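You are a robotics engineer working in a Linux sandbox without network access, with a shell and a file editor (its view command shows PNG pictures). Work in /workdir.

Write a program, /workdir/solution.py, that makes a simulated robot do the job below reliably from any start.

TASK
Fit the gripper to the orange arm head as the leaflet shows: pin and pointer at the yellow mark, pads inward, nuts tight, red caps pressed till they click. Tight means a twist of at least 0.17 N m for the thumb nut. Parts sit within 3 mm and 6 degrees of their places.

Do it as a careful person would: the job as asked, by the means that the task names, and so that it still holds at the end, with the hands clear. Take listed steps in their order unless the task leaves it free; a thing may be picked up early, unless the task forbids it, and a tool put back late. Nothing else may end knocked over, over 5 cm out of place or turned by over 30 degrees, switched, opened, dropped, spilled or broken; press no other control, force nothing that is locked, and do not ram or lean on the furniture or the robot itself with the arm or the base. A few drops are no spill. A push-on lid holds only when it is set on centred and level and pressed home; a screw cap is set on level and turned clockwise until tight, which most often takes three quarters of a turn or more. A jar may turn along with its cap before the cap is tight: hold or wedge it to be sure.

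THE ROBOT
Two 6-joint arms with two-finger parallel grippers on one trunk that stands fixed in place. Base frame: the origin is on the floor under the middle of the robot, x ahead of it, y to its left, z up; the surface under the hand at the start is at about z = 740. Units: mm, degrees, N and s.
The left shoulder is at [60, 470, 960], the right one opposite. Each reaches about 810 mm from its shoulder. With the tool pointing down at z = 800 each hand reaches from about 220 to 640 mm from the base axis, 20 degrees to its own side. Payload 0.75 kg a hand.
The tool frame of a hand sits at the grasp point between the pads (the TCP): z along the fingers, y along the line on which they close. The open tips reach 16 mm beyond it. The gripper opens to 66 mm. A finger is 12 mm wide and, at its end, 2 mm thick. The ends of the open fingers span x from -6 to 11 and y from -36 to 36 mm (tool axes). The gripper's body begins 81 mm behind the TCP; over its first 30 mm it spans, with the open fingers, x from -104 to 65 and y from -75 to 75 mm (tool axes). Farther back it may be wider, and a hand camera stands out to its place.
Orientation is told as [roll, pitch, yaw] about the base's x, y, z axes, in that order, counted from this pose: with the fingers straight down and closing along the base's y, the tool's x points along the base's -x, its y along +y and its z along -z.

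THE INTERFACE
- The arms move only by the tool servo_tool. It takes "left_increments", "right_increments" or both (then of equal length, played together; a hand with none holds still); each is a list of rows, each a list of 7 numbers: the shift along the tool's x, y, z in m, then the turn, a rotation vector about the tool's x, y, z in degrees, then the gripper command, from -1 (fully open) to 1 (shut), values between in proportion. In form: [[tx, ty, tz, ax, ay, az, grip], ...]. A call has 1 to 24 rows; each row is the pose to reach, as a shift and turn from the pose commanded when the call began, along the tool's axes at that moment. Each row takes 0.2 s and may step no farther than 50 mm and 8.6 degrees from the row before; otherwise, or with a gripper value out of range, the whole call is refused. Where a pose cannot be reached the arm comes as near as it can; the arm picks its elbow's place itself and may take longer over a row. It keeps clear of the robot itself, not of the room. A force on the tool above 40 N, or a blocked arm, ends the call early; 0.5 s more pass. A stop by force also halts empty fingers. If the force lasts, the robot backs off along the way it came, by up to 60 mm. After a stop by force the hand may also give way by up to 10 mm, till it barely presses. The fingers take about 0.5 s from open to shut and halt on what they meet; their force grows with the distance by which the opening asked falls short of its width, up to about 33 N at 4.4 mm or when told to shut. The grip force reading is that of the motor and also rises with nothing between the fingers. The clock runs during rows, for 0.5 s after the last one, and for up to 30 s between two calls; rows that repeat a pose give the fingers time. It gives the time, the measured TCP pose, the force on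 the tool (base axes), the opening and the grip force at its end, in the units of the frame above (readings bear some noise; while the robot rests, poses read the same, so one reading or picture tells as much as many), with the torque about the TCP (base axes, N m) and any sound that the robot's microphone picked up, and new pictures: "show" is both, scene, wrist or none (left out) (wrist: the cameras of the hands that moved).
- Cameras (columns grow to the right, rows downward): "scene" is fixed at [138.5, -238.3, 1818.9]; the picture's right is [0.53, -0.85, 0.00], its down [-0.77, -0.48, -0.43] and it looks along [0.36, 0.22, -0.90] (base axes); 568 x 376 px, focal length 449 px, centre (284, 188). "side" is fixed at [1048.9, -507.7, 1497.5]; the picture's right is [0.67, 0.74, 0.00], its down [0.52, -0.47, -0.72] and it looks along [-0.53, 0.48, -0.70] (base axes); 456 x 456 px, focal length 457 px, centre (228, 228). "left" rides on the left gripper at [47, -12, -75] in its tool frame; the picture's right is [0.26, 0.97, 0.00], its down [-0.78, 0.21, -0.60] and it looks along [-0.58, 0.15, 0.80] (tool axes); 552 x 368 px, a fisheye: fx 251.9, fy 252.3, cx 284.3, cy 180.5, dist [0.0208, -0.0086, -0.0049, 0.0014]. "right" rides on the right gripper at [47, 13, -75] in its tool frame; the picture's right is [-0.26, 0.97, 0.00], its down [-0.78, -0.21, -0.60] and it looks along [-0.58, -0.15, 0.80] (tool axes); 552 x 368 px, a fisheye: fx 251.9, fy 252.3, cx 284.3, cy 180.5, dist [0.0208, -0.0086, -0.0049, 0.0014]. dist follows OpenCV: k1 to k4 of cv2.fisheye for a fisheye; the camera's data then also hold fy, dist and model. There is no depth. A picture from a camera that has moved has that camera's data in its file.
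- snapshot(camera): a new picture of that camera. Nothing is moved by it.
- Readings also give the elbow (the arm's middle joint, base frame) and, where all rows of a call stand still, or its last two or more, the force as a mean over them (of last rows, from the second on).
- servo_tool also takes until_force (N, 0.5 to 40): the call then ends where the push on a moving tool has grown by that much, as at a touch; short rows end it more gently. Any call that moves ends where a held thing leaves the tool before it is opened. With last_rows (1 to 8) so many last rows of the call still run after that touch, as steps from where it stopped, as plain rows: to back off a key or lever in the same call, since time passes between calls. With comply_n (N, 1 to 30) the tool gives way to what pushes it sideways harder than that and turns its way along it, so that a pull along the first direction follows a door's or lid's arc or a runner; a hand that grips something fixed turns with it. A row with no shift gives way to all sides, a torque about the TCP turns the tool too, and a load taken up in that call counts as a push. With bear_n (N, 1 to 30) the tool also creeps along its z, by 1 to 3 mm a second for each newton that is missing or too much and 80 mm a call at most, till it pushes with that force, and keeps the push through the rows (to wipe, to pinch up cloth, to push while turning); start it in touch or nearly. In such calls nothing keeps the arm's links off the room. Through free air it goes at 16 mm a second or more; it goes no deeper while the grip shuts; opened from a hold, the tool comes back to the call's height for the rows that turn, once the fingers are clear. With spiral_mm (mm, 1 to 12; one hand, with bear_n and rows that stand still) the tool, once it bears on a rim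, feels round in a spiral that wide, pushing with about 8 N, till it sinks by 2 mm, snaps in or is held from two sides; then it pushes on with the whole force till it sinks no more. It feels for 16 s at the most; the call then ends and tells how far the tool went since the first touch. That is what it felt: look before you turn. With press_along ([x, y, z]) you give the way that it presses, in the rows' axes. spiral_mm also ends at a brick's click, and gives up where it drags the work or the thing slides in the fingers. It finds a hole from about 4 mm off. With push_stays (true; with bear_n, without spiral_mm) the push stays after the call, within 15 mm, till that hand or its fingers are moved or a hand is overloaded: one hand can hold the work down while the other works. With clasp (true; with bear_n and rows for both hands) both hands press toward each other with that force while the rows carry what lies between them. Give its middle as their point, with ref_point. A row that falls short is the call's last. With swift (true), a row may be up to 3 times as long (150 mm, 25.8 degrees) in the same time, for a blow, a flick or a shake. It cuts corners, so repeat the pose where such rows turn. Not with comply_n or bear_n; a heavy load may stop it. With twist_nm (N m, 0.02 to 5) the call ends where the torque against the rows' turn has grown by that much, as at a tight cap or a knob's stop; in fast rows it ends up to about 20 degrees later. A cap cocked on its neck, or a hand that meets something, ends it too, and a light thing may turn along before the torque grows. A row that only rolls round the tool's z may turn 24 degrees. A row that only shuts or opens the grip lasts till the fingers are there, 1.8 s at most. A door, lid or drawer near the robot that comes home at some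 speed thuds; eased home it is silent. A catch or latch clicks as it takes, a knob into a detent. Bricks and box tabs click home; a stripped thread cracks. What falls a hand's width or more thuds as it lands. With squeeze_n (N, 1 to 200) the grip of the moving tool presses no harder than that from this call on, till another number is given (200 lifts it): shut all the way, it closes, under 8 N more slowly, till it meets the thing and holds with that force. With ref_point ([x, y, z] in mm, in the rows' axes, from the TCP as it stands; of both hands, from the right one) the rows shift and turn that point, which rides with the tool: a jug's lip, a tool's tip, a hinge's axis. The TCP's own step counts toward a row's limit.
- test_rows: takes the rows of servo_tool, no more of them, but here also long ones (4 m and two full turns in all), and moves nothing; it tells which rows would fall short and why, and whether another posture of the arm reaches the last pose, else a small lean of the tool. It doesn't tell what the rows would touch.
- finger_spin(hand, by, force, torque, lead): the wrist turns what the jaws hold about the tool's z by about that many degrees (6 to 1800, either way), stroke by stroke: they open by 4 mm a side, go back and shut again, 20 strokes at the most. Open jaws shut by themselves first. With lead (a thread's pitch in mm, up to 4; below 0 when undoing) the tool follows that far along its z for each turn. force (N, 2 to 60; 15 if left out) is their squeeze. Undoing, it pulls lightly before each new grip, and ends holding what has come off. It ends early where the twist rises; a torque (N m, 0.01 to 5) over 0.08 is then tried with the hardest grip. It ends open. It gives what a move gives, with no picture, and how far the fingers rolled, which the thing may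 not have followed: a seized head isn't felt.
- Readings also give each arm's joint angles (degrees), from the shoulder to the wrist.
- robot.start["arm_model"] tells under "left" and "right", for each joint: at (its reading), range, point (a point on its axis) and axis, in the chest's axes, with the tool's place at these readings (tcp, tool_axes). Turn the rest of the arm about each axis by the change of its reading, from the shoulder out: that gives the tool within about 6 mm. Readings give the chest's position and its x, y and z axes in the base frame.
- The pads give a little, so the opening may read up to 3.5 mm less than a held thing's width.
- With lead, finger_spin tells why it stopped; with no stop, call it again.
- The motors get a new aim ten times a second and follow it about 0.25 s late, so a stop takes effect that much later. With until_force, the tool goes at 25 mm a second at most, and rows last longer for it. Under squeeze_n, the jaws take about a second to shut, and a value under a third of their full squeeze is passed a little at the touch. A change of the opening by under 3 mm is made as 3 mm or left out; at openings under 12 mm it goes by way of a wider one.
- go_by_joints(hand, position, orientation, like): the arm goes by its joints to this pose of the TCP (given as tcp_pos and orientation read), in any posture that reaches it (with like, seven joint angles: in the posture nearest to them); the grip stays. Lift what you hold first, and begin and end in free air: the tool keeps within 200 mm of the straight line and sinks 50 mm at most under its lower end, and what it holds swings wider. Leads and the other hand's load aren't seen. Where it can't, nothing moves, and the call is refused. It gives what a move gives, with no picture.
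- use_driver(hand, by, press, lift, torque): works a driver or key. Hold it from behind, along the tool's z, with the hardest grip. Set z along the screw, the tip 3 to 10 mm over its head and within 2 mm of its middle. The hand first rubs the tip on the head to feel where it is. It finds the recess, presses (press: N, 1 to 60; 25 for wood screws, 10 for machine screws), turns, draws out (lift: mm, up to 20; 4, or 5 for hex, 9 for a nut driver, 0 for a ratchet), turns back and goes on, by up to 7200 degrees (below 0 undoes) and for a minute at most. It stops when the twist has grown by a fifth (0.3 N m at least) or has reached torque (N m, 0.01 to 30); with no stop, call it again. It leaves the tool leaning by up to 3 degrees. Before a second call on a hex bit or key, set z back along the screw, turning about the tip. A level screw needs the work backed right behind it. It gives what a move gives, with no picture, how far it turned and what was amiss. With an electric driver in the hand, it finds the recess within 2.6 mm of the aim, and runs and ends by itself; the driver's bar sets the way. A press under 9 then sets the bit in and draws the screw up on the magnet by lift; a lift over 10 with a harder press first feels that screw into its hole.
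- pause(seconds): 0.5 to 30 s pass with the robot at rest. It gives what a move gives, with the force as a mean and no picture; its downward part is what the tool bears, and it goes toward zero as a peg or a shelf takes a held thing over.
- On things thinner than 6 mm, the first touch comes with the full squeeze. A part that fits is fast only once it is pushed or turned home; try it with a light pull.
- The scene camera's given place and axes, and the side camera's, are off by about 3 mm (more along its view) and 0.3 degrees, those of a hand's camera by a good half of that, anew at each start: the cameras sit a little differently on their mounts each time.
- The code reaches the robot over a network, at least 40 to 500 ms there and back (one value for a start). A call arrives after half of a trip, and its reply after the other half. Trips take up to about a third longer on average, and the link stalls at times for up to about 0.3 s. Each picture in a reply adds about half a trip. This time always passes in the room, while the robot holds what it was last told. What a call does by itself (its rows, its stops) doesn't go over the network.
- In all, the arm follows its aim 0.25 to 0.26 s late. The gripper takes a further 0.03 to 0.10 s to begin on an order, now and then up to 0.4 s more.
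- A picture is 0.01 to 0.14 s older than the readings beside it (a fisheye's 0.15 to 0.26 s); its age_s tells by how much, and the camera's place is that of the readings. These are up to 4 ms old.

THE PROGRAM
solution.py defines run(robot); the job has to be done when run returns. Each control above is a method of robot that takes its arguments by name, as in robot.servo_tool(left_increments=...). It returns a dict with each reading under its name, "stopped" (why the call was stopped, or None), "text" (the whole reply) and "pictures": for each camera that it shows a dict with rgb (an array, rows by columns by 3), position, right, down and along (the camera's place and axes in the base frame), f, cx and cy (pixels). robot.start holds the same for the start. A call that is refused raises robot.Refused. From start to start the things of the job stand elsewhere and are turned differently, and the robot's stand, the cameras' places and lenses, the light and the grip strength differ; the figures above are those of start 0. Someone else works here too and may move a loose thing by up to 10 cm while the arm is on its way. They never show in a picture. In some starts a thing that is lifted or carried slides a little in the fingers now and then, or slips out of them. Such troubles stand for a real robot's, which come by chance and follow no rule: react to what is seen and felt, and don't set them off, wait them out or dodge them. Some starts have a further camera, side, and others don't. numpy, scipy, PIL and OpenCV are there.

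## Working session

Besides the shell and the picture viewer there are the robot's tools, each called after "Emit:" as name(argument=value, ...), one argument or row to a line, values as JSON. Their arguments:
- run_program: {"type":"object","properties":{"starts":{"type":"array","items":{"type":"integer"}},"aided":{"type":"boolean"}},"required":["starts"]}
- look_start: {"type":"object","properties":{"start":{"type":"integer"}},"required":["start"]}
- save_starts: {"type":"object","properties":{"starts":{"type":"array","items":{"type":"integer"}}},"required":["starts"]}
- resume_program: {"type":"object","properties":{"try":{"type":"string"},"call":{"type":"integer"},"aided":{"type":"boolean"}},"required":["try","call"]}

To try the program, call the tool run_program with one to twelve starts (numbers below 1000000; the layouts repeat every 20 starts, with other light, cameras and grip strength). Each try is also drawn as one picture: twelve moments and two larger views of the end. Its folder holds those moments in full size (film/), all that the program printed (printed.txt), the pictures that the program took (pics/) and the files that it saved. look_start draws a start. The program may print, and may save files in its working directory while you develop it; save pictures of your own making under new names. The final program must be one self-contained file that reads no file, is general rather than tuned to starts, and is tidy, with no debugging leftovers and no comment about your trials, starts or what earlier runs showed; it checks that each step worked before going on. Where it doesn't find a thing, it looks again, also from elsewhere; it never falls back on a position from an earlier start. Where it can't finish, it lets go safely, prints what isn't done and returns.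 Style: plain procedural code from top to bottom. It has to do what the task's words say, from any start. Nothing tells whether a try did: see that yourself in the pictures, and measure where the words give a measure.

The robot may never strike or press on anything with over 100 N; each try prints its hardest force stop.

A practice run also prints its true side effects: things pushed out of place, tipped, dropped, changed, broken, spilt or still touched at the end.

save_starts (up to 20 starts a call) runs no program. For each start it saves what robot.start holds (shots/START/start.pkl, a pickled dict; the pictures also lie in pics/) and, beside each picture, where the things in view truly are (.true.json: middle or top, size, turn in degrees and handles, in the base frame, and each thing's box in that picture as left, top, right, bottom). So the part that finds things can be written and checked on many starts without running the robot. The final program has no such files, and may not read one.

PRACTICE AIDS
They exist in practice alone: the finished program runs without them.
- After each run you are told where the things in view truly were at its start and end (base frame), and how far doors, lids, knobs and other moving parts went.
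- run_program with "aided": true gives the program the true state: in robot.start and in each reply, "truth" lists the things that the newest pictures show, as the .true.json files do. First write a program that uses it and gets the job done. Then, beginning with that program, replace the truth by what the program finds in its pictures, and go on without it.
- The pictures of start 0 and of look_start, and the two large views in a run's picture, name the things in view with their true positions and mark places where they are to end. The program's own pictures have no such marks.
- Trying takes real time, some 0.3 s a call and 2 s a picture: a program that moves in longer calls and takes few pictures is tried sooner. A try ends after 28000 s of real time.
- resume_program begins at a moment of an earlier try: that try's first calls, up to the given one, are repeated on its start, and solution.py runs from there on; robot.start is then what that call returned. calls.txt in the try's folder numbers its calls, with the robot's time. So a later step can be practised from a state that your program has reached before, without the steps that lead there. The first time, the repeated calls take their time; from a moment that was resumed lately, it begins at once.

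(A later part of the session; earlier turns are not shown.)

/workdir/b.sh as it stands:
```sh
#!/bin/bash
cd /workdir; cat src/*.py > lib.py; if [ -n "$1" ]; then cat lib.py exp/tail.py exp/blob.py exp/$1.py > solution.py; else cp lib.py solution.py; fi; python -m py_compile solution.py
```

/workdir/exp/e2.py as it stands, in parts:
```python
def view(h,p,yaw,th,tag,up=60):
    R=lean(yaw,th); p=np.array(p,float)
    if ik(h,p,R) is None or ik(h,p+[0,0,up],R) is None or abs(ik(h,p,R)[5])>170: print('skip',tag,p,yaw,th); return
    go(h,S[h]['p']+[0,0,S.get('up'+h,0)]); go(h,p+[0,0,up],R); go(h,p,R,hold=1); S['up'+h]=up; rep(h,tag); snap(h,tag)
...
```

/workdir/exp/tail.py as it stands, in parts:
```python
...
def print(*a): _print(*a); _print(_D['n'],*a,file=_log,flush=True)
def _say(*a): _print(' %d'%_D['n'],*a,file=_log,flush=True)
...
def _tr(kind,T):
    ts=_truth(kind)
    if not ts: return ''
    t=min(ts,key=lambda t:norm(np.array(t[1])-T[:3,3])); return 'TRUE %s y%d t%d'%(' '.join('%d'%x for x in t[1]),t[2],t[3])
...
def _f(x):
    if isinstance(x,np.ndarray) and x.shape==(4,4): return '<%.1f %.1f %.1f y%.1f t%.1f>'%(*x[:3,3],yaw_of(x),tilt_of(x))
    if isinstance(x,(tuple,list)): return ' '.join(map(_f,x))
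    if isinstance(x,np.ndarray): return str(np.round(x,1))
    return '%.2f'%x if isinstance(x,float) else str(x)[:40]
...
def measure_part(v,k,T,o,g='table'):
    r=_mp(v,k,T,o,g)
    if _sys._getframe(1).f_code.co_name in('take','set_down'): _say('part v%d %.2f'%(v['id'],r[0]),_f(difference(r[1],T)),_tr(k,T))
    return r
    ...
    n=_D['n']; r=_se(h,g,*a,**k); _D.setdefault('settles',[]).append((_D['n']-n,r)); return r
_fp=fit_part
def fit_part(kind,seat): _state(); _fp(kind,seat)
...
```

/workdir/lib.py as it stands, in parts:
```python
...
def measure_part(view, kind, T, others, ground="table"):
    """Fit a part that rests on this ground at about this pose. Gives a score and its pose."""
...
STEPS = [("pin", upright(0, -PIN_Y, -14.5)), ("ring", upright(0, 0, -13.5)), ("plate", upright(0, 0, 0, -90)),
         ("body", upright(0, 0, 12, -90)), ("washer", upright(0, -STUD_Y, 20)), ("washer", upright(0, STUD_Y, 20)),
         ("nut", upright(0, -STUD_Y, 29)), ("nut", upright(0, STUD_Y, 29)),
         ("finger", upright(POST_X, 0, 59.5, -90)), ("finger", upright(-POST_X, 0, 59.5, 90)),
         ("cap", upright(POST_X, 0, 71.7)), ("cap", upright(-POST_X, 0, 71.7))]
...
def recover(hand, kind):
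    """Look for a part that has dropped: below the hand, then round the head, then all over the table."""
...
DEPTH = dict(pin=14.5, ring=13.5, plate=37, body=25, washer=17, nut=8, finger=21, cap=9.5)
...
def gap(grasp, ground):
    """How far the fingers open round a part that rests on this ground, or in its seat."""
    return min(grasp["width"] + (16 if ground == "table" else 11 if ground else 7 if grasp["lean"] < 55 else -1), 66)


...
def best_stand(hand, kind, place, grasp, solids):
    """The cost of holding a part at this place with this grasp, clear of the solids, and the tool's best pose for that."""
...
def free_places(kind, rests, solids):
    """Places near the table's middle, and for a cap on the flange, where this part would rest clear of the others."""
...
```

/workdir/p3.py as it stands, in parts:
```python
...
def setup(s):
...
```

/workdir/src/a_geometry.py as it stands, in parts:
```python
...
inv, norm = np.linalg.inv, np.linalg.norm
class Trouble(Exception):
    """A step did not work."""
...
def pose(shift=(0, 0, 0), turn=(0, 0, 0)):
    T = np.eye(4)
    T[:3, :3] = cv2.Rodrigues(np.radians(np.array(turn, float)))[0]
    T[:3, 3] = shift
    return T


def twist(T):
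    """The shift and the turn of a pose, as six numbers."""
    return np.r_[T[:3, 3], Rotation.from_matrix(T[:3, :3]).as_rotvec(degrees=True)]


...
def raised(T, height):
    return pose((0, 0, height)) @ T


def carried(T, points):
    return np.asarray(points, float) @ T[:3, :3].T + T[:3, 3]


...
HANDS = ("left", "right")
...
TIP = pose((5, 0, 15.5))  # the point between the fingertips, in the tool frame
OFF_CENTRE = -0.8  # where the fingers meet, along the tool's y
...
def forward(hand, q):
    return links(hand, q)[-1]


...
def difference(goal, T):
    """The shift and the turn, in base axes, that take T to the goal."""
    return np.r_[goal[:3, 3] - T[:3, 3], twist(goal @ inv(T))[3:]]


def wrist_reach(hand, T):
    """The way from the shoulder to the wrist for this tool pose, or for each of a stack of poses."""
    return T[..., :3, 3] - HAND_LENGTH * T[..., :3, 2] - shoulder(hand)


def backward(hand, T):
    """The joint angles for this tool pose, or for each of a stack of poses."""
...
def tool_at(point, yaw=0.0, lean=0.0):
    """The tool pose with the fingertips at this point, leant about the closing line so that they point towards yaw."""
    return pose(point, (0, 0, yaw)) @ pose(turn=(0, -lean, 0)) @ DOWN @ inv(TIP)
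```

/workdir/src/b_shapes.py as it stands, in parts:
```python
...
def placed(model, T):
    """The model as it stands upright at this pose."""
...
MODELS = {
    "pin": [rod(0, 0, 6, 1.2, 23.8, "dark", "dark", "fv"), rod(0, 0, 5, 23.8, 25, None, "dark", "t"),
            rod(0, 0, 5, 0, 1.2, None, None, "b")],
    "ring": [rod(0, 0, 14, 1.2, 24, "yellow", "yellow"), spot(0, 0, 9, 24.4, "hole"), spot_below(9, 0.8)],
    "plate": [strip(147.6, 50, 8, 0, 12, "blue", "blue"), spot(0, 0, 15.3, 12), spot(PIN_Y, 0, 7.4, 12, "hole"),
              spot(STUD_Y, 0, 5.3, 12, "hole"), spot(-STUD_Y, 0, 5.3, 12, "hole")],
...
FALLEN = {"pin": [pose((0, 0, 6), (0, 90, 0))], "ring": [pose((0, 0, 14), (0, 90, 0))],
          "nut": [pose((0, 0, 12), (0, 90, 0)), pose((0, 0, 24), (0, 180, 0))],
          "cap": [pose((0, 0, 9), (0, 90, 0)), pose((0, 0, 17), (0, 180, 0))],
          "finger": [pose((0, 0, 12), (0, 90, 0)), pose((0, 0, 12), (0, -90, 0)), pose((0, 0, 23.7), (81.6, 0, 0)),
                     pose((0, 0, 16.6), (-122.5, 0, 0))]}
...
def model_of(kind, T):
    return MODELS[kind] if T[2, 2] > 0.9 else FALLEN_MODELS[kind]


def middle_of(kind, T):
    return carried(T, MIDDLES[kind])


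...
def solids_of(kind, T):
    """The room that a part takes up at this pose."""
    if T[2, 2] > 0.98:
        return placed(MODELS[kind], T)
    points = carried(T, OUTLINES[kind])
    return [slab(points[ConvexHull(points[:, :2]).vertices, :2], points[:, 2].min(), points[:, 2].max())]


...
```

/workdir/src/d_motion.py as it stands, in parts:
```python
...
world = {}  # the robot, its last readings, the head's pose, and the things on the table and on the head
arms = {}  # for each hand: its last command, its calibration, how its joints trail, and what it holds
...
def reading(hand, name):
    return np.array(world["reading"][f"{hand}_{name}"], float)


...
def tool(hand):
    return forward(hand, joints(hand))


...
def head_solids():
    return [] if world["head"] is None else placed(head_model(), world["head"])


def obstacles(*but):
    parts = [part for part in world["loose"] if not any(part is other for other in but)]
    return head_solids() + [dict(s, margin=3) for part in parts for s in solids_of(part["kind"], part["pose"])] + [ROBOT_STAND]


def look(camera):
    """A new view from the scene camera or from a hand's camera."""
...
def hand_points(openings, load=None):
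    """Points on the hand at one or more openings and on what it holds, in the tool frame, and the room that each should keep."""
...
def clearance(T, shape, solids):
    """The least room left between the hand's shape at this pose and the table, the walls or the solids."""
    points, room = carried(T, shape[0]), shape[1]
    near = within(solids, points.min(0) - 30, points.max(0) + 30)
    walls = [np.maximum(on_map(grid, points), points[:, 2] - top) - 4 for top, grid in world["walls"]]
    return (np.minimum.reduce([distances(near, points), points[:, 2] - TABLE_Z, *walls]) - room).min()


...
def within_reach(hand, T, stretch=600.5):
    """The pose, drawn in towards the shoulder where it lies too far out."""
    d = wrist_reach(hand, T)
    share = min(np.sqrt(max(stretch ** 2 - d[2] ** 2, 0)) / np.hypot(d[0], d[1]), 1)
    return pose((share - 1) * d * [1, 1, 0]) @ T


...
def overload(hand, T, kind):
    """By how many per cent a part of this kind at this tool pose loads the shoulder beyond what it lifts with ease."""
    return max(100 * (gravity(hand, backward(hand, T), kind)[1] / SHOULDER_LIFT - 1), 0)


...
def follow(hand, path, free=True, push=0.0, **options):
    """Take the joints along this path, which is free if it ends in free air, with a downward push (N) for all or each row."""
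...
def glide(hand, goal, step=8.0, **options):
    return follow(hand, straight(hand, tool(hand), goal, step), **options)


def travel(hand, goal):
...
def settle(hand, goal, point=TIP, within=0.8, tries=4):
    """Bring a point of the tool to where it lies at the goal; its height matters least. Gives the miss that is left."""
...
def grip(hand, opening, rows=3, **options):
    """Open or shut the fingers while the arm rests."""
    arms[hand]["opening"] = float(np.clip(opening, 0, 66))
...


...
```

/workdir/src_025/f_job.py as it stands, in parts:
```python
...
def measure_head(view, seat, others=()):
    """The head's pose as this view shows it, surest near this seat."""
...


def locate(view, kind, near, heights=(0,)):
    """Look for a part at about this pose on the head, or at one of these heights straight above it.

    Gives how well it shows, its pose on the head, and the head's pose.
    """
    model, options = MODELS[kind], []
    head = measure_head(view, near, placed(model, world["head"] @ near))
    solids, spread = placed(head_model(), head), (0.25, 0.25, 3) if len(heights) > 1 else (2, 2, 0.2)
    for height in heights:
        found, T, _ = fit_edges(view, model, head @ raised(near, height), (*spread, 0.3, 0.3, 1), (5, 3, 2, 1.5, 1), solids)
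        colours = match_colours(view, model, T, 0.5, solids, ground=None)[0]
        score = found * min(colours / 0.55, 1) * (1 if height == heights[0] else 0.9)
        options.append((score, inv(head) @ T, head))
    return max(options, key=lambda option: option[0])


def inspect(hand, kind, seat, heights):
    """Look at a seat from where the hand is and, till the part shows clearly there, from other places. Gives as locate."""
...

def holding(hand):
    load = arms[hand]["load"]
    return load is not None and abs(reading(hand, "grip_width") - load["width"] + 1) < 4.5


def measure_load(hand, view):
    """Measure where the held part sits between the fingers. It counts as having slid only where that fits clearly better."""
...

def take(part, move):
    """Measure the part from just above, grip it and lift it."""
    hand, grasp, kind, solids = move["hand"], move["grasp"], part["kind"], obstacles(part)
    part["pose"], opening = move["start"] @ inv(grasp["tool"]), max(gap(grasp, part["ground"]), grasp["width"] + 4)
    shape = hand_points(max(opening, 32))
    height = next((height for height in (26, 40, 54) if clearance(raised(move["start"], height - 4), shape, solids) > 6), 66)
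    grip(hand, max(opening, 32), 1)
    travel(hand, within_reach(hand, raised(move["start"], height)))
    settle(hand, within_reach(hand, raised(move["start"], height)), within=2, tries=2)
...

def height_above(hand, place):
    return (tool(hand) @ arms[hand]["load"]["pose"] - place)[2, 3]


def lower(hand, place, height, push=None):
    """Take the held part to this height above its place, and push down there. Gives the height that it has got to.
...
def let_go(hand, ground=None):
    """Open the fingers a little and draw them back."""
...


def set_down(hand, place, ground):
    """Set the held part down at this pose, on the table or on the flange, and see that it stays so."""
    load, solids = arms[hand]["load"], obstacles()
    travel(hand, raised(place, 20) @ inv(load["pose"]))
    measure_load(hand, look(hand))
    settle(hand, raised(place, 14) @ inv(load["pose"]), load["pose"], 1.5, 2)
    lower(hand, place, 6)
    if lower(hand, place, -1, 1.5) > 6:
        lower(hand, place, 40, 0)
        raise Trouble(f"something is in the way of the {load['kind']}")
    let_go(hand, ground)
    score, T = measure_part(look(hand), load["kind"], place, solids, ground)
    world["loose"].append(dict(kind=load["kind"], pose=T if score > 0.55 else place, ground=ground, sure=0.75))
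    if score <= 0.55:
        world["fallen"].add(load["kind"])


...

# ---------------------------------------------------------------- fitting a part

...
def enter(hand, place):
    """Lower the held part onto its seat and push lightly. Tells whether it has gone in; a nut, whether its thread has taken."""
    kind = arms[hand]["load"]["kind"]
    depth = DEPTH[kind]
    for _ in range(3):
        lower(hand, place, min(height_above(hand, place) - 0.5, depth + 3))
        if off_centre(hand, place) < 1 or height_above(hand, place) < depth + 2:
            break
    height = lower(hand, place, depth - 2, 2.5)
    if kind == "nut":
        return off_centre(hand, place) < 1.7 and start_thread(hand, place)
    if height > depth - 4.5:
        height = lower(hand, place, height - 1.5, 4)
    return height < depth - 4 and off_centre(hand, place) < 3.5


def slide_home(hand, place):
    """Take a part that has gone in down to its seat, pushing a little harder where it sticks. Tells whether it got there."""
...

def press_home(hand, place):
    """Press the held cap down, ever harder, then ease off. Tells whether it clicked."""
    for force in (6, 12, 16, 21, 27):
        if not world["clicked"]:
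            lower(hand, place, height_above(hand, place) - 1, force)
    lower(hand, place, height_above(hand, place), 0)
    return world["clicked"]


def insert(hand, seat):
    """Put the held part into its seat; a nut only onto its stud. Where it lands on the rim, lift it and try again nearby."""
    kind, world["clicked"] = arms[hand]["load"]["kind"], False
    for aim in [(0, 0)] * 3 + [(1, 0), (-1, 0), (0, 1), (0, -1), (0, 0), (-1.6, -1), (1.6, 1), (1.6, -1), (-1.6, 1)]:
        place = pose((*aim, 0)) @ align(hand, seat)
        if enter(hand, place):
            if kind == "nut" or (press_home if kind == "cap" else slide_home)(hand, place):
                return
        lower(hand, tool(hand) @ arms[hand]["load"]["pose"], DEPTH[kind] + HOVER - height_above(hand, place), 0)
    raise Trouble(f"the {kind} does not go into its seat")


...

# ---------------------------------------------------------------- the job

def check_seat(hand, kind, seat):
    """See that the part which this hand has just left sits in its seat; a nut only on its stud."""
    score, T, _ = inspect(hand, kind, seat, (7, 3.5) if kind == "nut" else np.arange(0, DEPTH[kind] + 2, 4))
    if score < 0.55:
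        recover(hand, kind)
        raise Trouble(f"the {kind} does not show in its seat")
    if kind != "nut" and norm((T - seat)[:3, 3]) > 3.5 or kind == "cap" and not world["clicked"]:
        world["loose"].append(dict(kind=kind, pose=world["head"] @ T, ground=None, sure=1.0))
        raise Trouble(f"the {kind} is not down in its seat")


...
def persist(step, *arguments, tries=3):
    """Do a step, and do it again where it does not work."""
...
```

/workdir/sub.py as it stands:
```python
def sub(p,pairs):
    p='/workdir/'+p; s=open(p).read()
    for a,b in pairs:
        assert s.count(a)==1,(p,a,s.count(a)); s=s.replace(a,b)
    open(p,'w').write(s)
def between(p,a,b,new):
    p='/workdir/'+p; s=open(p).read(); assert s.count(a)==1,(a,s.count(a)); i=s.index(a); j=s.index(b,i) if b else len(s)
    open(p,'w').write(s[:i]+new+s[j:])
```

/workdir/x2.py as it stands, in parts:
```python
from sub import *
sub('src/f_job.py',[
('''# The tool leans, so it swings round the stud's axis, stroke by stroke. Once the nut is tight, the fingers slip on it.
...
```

```bash
cd /workdir && export OMP_NUM_THREADS=1; python - <<'E'
from sub import *
p='src/f_job.py'
sub(p,[("    model, options = MODELS[kind], []\n    head = measure_head(view, near, placed(model, world[\"head\"] @ near))","    model, options = model_of(kind, near), []\n    head = measure_head(view, near, solids_of(kind, world[\"head\"] @ near))"),
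('''def holding(hand):''','''def measure_loose(view, part):
    """Measure a loose part from close by; on the head, against the head. Gives a score, its pose, and its pose in this view."""
    if part["ground"] == "table":
        score, T = measure_part(view, part["kind"], part["pose"], obstacles(part))
        return score, T, T
    score, T, head = locate(view, part["kind"], inv(world["head"]) @ part["pose"])
    return score, world["head"] @ T, head @ T


def holding(hand):''')])
between(p,'def take(part, move):','def height_above(','''def standoff(stand, shape, solids):
    """How far from its grip the open hand waits: above it or, where it comes from the side, behind it."""
    if stand[2, 2] > -0.55:
        return np.array([0, 0, 8]) - 28 * stand[:3, 2]
    return np.array([0, 0, next((z for z in (26, 40, 54) if clearance(raised(stand, z - 4), shape, solids) > 6), 66)])


def take(part, move):
    """Measure the part from close by, grip it and lift it."""
    hand, grasp, kind = move["hand"], move["grasp"], part["kind"]
    part["pose"], opening = move["start"] @ inv(grasp["tool"]), max(gap(grasp, part["ground"]), grasp["width"] + 4)
    away = standoff(move["start"], hand_points(max(opening, 32)), obstacles(part))
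    grip(hand, max(opening, 32), 1)
    travel(hand, within_reach(hand, pose(away) @ move["start"]))
    settle(hand, within_reach(hand, pose(away) @ move["start"]), within=2, tries=2)
    score, found, T = measure_loose(look(hand), part)
    if score < 0.55 or norm(middle_of(kind, T) - middle_of(kind, part["pose"])) > 14 or abs(difference(T, part["pose"])[5]) > 15:
        part["sure"] -= 0.3
        raise Trouble(f"the {kind} is not where it was seen")
    part["pose"], stand, back = found, T @ grasp["tool"], away / norm(away)
    settle(hand, within_reach(hand, pose(away - 4 * back) @ stand), within=1, tries=3)
    grip(hand, opening, 1)
    glide(hand, stand, 4, free=False)
    if (tool(hand) - stand)[:3, 3] @ back < 7:
        settle(hand, stand, within=1.1, tries=3)
    if (tool(hand) - stand)[:3, 3] @ back > 4:
        glide(hand, pose(away) @ stand)
        raise Trouble(f"the fingers did not get round the {kind}")
    grip(hand, 0, 4)
    held = inv(tool(hand)) @ T
    held[1, 3] = inv(grasp["tool"])[1, 3] + OFF_CENTRE
    arms[hand]["load"] = dict(grasp, kind=kind, pose=pose(held[:3, 3], twist(inv(grasp["tool"]))[3:]))
    if not holding(hand):
        let_go(hand, part["ground"])
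        world["fallen"].add(kind)
        raise Trouble(f"the fingers missed the {kind}")
    world["loose"] = [other for other in world["loose"] if other is not part]
    lift(hand, 30 if part["ground"] else DEPTH[kind] + 12)
    measure_load(hand, look(hand))


def lift(hand, height):
    """Lift what the hand has gripped. A heavy part on the table is first drawn nearer, till the shoulder can lift it."""
    load, solids, start = arms[hand]["load"], obstacles(), tool(hand)
    shape, inward = hand_points(load["width"], load), -wrist_reach(hand, start) * [1, 1, 0] / norm(wrist_reach(hand, start)[:2])
    if overload(hand, start, load["kind"]) > 2.5:
        ways = [[raised(pose(carried(pose(turn=(0, 0, turn)), way * inward)) @ start, 4) for way in range(0, 81, 10)] for turn in range(-60, 61, 15)]
        clear = [T for way in ways for T in itertools.takewhile(lambda T: clearance(T, shape, solids) > 2, way)]
        glide(hand, min(clear, key=lambda T: overload(hand, T, load["kind"]) + norm((T - start)[:3, 3]) / 20, default=start), 5)
    glide(hand, raised(tool(hand), height), 6)
    if (tool(hand) - start)[2, 3] < 8:
        let_down(hand)
        raise Trouble(f"the {load['kind']} does not come up")


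''')
between(p,'def set_down(hand','# ---------------------------------------------------------------- fitting a part','''def let_down(hand):
    """Lower the held part till it rests on whatever lies below, let go of it, and look for it anew."""
    load, solids, start = arms[hand]["load"], obstacles(), tool(hand)
    shape = hand_points(load["width"], load)
    depth = next(depth for depth in itertools.count(0, 2) if clearance(raised(start, -depth), shape, solids) < 1)
    glide(hand, raised(start, -depth), 6, free=False)
    let_go(hand, "table")
    recover(hand, load["kind"])


def set_down(hand, place, ground):
    """Set the held part down at this pose, on the table or on the flange, and see that it stays so."""
    load = arms[hand]["load"]
    travel(hand, raised(place, 20) @ inv(load["pose"]))
    measure_load(hand, look(hand))
    settle(hand, raised(place, 14) @ inv(load["pose"]), load["pose"], 1.5, 2)
    lower(hand, place, 6)
    if lower(hand, place, -1, 1.5) > 6:
        lower(hand, place, 40, 0)
        raise Trouble(f"something is in the way of the {load['kind']}")
    let_go(hand, ground)
    part = dict(kind=load["kind"], pose=place, ground=ground, sure=0.75)
    score, found, _ = measure_loose(look(hand), part)
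    world["loose"].append(dict(part, pose=found) if score > 0.55 else part)
    if score <= 0.55:
        world["fallen"].add(load["kind"])


def put_aside(hand):
    """Set the held part down on a free spot, upright if it can be, or else where it is."""
    load, solids = arms[hand]["load"], obstacles()
    kind, grasp = load["kind"], dict(load, tool=inv(load["pose"]))
    for rests, height in itertools.product(([np.eye(4)], FALLEN.get(kind, [])), (0, 2.5, 5)):
        options = [(*best_stand(hand, kind, dict(place, pose=raised(place["pose"], height)), grasp, solids), place["ground"])
                   for place in free_places(kind, rests, solids)]
        cost, stand, ground = min(options, key=lambda option: option[0], default=(np.inf, None, None))
        if np.isfinite(cost) and holding(hand):
            try:
                return set_down(hand, raised(stand @ load["pose"], -height), ground)
            except Trouble as trouble:
                print(f"Trying elsewhere: {trouble}")
    let_down(hand)


''')
between(p,'def press_home(hand','def insert(hand','')
sub(p,[('''        if enter(hand, place):
            if kind == "nut" or (press_home if kind == "cap" else slide_home)(hand, place):
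                return
''','''        if enter(hand, place) and (kind == "nut" or slide_home(hand, place)):
            return
'''),
('''    if kind != "nut" and norm((T - seat)[:3, 3]) > 3.5 or kind == "cap" and not world["clicked"]:''','''    if kind not in ("nut", "cap") and norm((T - seat)[:3, 3]) > 3.5:'''),
('''    if kind == "nut":
        persist(tighten, seat)
''','''    if kind in ("nut", "cap"):
        persist(tighten if kind == "nut" else press_cap, seat)
'''),
('''# ---------------------------------------------------------------- the job
''','''# ---------------------------------------------------------------- pressing a cap

def press_cap(seat):
    """Press the cap that stands on this post with the shut fingertips, ever harder, till it clicks."""
    if world["clicked"]:
        return
    place = dict(pose=world["head"] @ seat, ground=None)
    ways = [dict(tool=tool_at((0, 0, 17), 0, lean) @ pose((-min(lean, 4.9), 0, 0)), width=3, lean=lean) for lean in range(0, 55, 6)]
    cost, stand, hand, way = min(((*best_stand(hand, "cap", place, way, head_solids()), hand, way) for hand in HANDS for way in ways),
                                 key=lambda option: option[0])
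    if not np.isfinite(cost):
        raise Trouble("no hand can press the cap")
    grip(hand, 32, 1)
    travel(hand, raised(stand, 34))
    score, cap, head = locate(look(hand), "cap", seat, (1, 4, 7))
    if score < 0.55:
        raise Trouble("the cap does not show on its post")
    stand = raised(head @ inv(world["head"]) @ stand, np.clip((cap - seat)[2, 3], 0, 8))
    grip(hand, 0, 3)
    settle(hand, raised(stand, 7), within=1.2, tries=3)
    glide(hand, stand, 2, free=False)
    for force in (6, 11, 16, 21, 25):
        if not world["clicked"]:
            follow(hand, [backward(hand, raised(stand, -1))] * 4, False, np.linspace(force - 4, force, 4))
    follow(hand, [backward(hand, stand)] * 2, False)
    glide(hand, raised(stand, 34), 5)
    grip(hand, 32, 2)
    score, cap, _ = inspect(hand, "cap", seat, (0, 4, 8))
    if not world["clicked"] or score < 0.55 or (cap - seat)[2, 3] > 3:
        raise Trouble("the cap has not clicked home")


# ---------------------------------------------------------------- the job
''')])
E
./b.sh; cat > y8.py <<'E'
from p3 import *
for s in (0,3,7,11,12,13,18):
  setup(s); world['loose']=[]
  for n in (10,11):
    world['fitted']=STEPS[:n]; seat=STEPS[n][1]
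    place = dict(pose=world["head"] @ seat, ground=None)
    ways = [dict(tool=tool_at((0, 0, 17), 0, lean) @ pose((-min(lean, 4.9), 0, 0)), width=3, lean=lean) for lean in range(0, 55, 6)]
    t=time.time()
    cost, stand, hand, way = min(((*best_stand(hand, "cap", place, way, head_solids()), hand, way) for hand in HANDS for way in ways), key=lambda option: option[0])
    print(s,n,hand,way['lean'],'c%.1f'%cost,'yaw %.0f'%np.degrees(np.arctan2(stand[1,2],stand[0,2])),backward(hand,stand).round(),'room %.1f %.1f; open up %.1f'%(clearance(stand,hand_points(0),head_solids()),clearance(stand,hand_points(10),head_solids()),clearance(raised(stand,34),hand_points(32),head_solids())),carried(stand,[9.9,0,15.5])-place['pose'][:3,3],'%.1fs'%(time.time()-t))
E
python y8.py
```

```text
0 10 left 54 c7.1 yaw -95 [ 30.  50.  49.  54.  65. -82.] room 4.2 1.2; open up 8.4 [ 0.  0. 17.] 0.3s
0 11 left 24 c0.5 yaw -10 [ 55.  39.  56. -18.  69.  49.] room 6.7 5.8; open up 10.2 [ 0.  0. 17.] 0.3s
3 10 left 48 c2.6 yaw -115 [ 28.  46.  53.  49.  82. -94.] room 7.4 4.0; open up 8.4 [ 0.  0. 17.] 0.4s
3 11 left 18 c0.4 yaw 0 [ 55.  28.  73. -16.  69.  60.] room 5.5 5.5; open up 10.6 [ 0.  0. 17.] 0.5s
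7 10 right 54 c6.5 yaw 100 [ 29.  52.  44.  54.  71. -84.] room 5.3 2.5; open up 8.4 [ 0. -0. 17.] 0.3s
7 11 right 24 c0.5 yaw 10 [ 54.  37.  59. -18.  67.  49.] room 6.7 5.8; open up 10.2 [ 0.  0. 17.] 0.3s
11 10 left 18 c2.7 yaw 0 [ 40.  42.  50. -12.  75.  42.] room 0.9 0.9; open up 13.6 [ 0.  0. 17.] 0.4s
11 11 left 18 c0.4 yaw 0 [ 47.  27.  76. -14.  66.  51.] room 5.5 5.5; open up 10.6 [ 0.  0. 17.] 0.5s
12 10 left 54 c4.8 yaw -105 [ 25.  51.  46.  55.  78. -90.] room 6.2 3.3; open up 8.4 [ 0.  0. 17.] 0.3s
12 11 left 18 c0.4 yaw 0 [ 51.  35.  62. -15.  72.  54.] room 5.5 5.5; open up 10.6 [ 0.  0. 17.] 0.4sTraceback (most recent call last):
  File "/workdir/y8.py", line 10, in <module>
    print(s,n,hand,way['lean'],'c%.1f'%cost,'yaw %.0f'%np.degrees(np.arctan2(stand[1,2],stand[0,2])),backward(hand,stand).round(),'room %.1f %.1f; open up %.1f'%(clearance(stand,hand_points(0),head_solids()),clearance(stand,hand_points(10),head_solids()),clearance(raised(stand,34),hand_points(32),head_solids())),carried(stand,[9.9,0,15.5])-place['pose'][:3,3],'%.1fs'%(time.time()-t))
                                                                             ~~~~~^^^^^
TypeError: 'NoneType' object is not subscriptable
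```

```bash
cd /workdir && export OMP_NUM_THREADS=1; python - <<'E'
from sub import *
p='src/f_job.py'
sub(p,[("""    place = dict(pose=world["head"] @ seat, ground=None)
    ways = [dict(tool=tool_at((0, 0, 17), 0, lean) @ pose((-min(lean, 4.9), 0, 0)), width=3, lean=lean) for lean in range(0, 55, 6)]
""","""    place = dict(pose=raised(world["head"] @ seat, -3), ground=None)
    ways = [dict(tool=tool_at((0, 0, 17), 0, lean) @ pose((-4.9, 0, 0)), width=0, lean=lean) for lean in range(12, 73, 6)]
"""),("travel(hand, raised(stand, 34))","travel(hand, raised(stand, 30))"),
("np.clip((cap - seat)[2, 3], 0, 8))\n    grip(hand, 0, 3)","3 + np.clip((cap - seat)[2, 3], 0, 8))\n    grip(hand, 0, 3)"),
("glide(hand, raised(stand, 34), 5)","glide(hand, raised(stand, 27), 5)"),
("    grip(hand, 32, 1)\n    travel(hand, raised(stand, 30))","    grip(hand, 24, 1)\n    travel(hand, raised(stand, 30))"),
("    grip(hand, 32, 2)\n    score, cap","    grip(hand, 24, 2)\n    score, cap")])
sub('y8.py',[('pose=world["head"] @ seat','pose=raised(world["head"] @ seat,-3)'),("pose((-min(lean, 4.9), 0, 0)), width=3, lean=lean) for lean in range(0, 55, 6)","pose((-4.9, 0, 0)), width=0, lean=lean) for lean in range(12, 73, 6)"),("raised(stand,34),hand_points(32)","raised(stand,30),hand_points(24)")])
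E
./b.sh; python y8.py
```

```text
0 10 left 60 c3.3 yaw -95 [ 29.  49.  54.  63.  63. -90.] room 4.6 1.5; open up 1.9 [ 0.  0. 17.] 0.4s
0 11 left 24 c0.5 yaw -10 [ 55.  39.  56. -18.  68.  49.] room 5.3 5.3; open up 5.2 [ 0.  0. 17.] 0.3s
3 10 left 48 c2.4 yaw -115 [ 28.  46.  53.  49.  82. -95.] room 5.3 2.8; open up 3.1 [ 0.  0. 17.] 0.5s
3 11 left 18 c0.4 yaw 0 [ 55.  28.  74. -16.  68.  60.] room 5.3 5.3; open up 6.5 [ 0.  0. 17.] 0.4s
7 10 right 60 c3.2 yaw 95 [ 28.  48.  56.  63.  63. -92.] room 4.6 1.5; open up 1.9 [ 0.  0. 17.] 0.4s
7 11 right 24 c0.5 yaw 10 [ 54.  37.  60. -18.  66.  49.] room 5.3 5.3; open up 5.2 [ 0.  0. 17.] 0.3s
11 10 left 18 c2.7 yaw 0 [ 40.  42.  50. -12.  74.  42.] room 0.9 0.9; open up 11.6 [ 0.  0. 17.] 0.4s
11 11 left 18 c0.4 yaw 0 [ 47.  27.  76. -14.  65.  51.] room 5.3 5.3; open up 6.5 [ 0.  0. 17.] 0.3s
12 10 left 60 c3.2 yaw -100 [ 24.  47.  57.  63.  71. -97.] room 5.3 2.8; open up 2.0 [ 0.  0. 17.] 0.4s
12 11 left 18 c0.4 yaw 0 [ 51.  35.  62. -15.  72.  54.] room 5.3 5.3; open up 6.5 [ 0.  0. 17.] 0.3s
13 10 right 72 c5.1 yaw 85 [  25.   53.   56.   80.   56. -100.] room 4.6 0.2; open up 1.8 [ 0.  0. 17.] 0.3s
13 11 right 30 c0.5 yaw 25 [ 49.  38.  60. -14.  55.  29.] room 5.3 5.1; open up 4.9 [-0.  0. 17.] 0.2s
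18 10 right 60 c4.2 yaw 90 [ 22.  51.  51.  62.  65. -90.] room 3.6 0.1; open up 1.8 [ 0.  0. 17.] 0.3s
18 11 right 24 c0.4 yaw 10 [ 46.  36.  62. -16.  63.  41.] room 5.3 5.3; open up 5.2 [ 0.  0. 17.] 0.2s
```

```bash
cd /workdir && export OMP_NUM_THREADS=1; python - <<'E'
from sub import *
p='src/f_job.py'
between(p,'def press_cap(seat):','# ---------------------------------------------------------------- the job','''def press_cap(seat):
    """Press the cap that stands on this post with the shut fingertips, ever harder, till it clicks."""
    if world["clicked"]:
        return
    place, solids = dict(pose=raised(world["head"] @ seat, -3), ground=None), [dict(s, margin=1.5) for s in head_solids()]
    ways = [dict(tool=tool_at((0, 0, 17), 0, lean) @ pose((-4.9, 0, 0)), width=0, lean=lean) for lean in range(12, 73, 6)]
    cost, stand, hand = min(((*best_stand(hand, "cap", place, way, solids), hand) for hand in HANDS for way in ways),
                            key=lambda option: option[0])
    if not np.isfinite(cost):
        raise Trouble("no hand can press the cap")
    wait = pose(standoff(stand, hand_points(0), solids) + [0, 0, 6]) @ stand
    grip(hand, 0, 3)
    travel(hand, wait)
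    score, cap, head = locate(look(hand), "cap", seat, (1, 4, 7))
    if score > 0.55:
        stand = raised(head @ inv(world["head"]) @ stand, 3 + np.clip((cap - seat)[2, 3], 0, 8))
        glide(hand, raised(stand, 8), 5)
        settle(hand, raised(stand, 6), within=1.2, tries=3)
        glide(hand, stand, 2, free=False)
        for force in (6, 11, 16, 21, 25):
            if not world["clicked"]:
                follow(hand, [backward(hand, raised(stand, -1))] * 4, False, np.linspace(force - 4, force, 4))
        glide(hand, raised(stand, 8), 2)
        glide(hand, wait, 5)
    score, cap, _ = inspect(hand, "cap", seat, (0, 4, 8))
    if not world["clicked"] or score < 0.55 or (cap - seat)[2, 3] > 3:
        raise Trouble("the cap has not clicked home")


''')
sub('y8.py',[("way, head_solids()), hand, way)","way, [dict(s,margin=1.5) for s in head_solids()]), hand, way)")])
sub('exp/tail.py',[("_fp=fit_part","""_fo=follow
def follow(h,path,free=True,push=0.0,**k):
    r=_fo(h,path,free,push,**k)
    if _sys._getframe(1).f_code.co_name=='press_cap': _say('press',np.max(push),_f(difference(tool(h)@TIP,forward(h,path[-1])@TIP)),'F',_f(reading(h,'ft_force')),_tr('cap',tool(h)@TIP))
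    return r
_li=lift
def lift(h,z):
    a=tool(h); k=arms[h]['load']['kind']; _li(h,z)
    if k=='body': _say('lift over%.1f -> %.1f'%(overload(h,a,k),overload(h,tool(h),k)),_f((tool(h)-a)[:3,3]))
_fp=fit_part"""),("in('take','set_down')","in('measure_loose',)")])
E
./b.sh full; python y8.py | cut -c1-120; sed -n '/^def check_seat/,/^def free_hands/p' src/f_job.py
```

```text
0 10 left 60 c4.3 yaw -95 [ 29.  49.  54.  63.  63. -90.] room 4.6 1.5; open up 1.9 [ 0.  0. 17.] 0.4s
0 11 left 30 c0.8 yaw 0 [ 57.  39.  58. -27.  68.  64.] room 5.3 5.3; open up 7.2 [ 0.  0. 17.] 0.4s
3 10 left 54 c3.0 yaw -115 [ 27.  47.  55.  55.  82. -99.] room 5.3 4.1; open up 3.1 [ 0.  0. 17.] 0.5s
3 11 left 24 c0.7 yaw 0 [ 57.  26.  79. -22.  64.  65.] room 5.3 5.3; open up 6.8 [ 0.  0. 17.] 0.5s
7 10 right 60 c4.1 yaw 100 [ 27.  52.  48.  62.  70. -91.] room 5.3 2.8; open up 2.0 [ 0.  0. 17.] 0.4s
7 11 right 24 c0.8 yaw 0 [ 55.  40.  55. -21.  72.  59.] room 5.3 5.3; open up 6.8 [ 0.  0. 17.] 0.4s
11 10 left 60 c3.2 yaw -105 [  19.   47.   59.   62.   79. -102.] room 5.3 3.9; open up 2.3 [ 0.  0. 17.] 0.4s
11 11 left 24 c0.7 yaw 0 [ 49.  24.  82. -21.  59.  57.] room 5.3 5.3; open up 6.8 [ 0.  0. 17.] 0.4s
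12 10 left 60 c3.4 yaw -100 [ 24.  47.  57.  63.  71. -97.] room 5.3 2.8; open up 2.0 [ 0.  0. 17.] 0.4s
12 11 left 24 c0.7 yaw 0 [ 52.  32.  69. -21.  66.  59.] room 5.3 5.3; open up 6.8 [ 0.  0. 17.] 0.4s
13 10 right 72 c6.2 yaw 90 [ 24.  57.  47.  77.  63. -97.] room 5.3 1.5; open up 1.8 [ 0.  0. 17.] 0.3s
13 11 right 36 c1.0 yaw 10 [ 53.  38.  62. -29.  55.  54.] room 5.3 5.3; open up 6.9 [ 0.  0. 17.] 0.2s
18 10 right 72 c5.4 yaw 95 [  19.   56.   48.   75.   72. -100.] room 5.3 2.7; open up 1.8 [ 0.  0. 17.] 0.3s
18 11 right 24 c0.6 yaw 0 [ 47.  38.  58. -19.  68.  52.] room 5.3 5.3; open up 6.8 [ 0.  0. 17.] 0.3s
def check_seat(hand, kind, seat):
    """See that the part which this hand has just left sits in its seat; a nut only on its stud."""
    score, T, _ = inspect(hand, kind, seat, (7, 3.5) if kind == "nut" else np.arange(0, DEPTH[kind] + 2, 4))
    if score < 0.55:
        recover(hand, kind)
        raise Trouble(f"the {kind} does not show in its seat")
    if kind not in ("nut", "cap") and norm((T - seat)[:3, 3]) > 3.5:
        world["loose"].append(dict(kind=kind, pose=world["head"] @ T, ground=None, sure=1.0))
        raise Trouble(f"the {kind} is not down in its seat")


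def bring(kind, seat):
    """Take a part of this kind to its seat, by way of other places if need be."""
    for world["detours"] in range(6):
        part, move = choose(kind, seat)
        hand, place = move["hand"], move["end"] @ inv(move["grasp"]["tool"])
        world["tried"].append((hand, move["grasp"]["lean"]))
        take(part, move)
        if move["ground"]:
            set_down(hand, place, move["ground"])
            world["tried"].pop()
            continue
        try:
            insert(hand, inv(world["head"]) @ place)
        except Trouble:
            if holding(hand) or off_centre(hand, place) > 10:
                raise
        let_go(hand)
        return check_seat(hand, kind, seat)
    raise Trouble(f"the {kind} does not get to its seat")


def free_hands():
```

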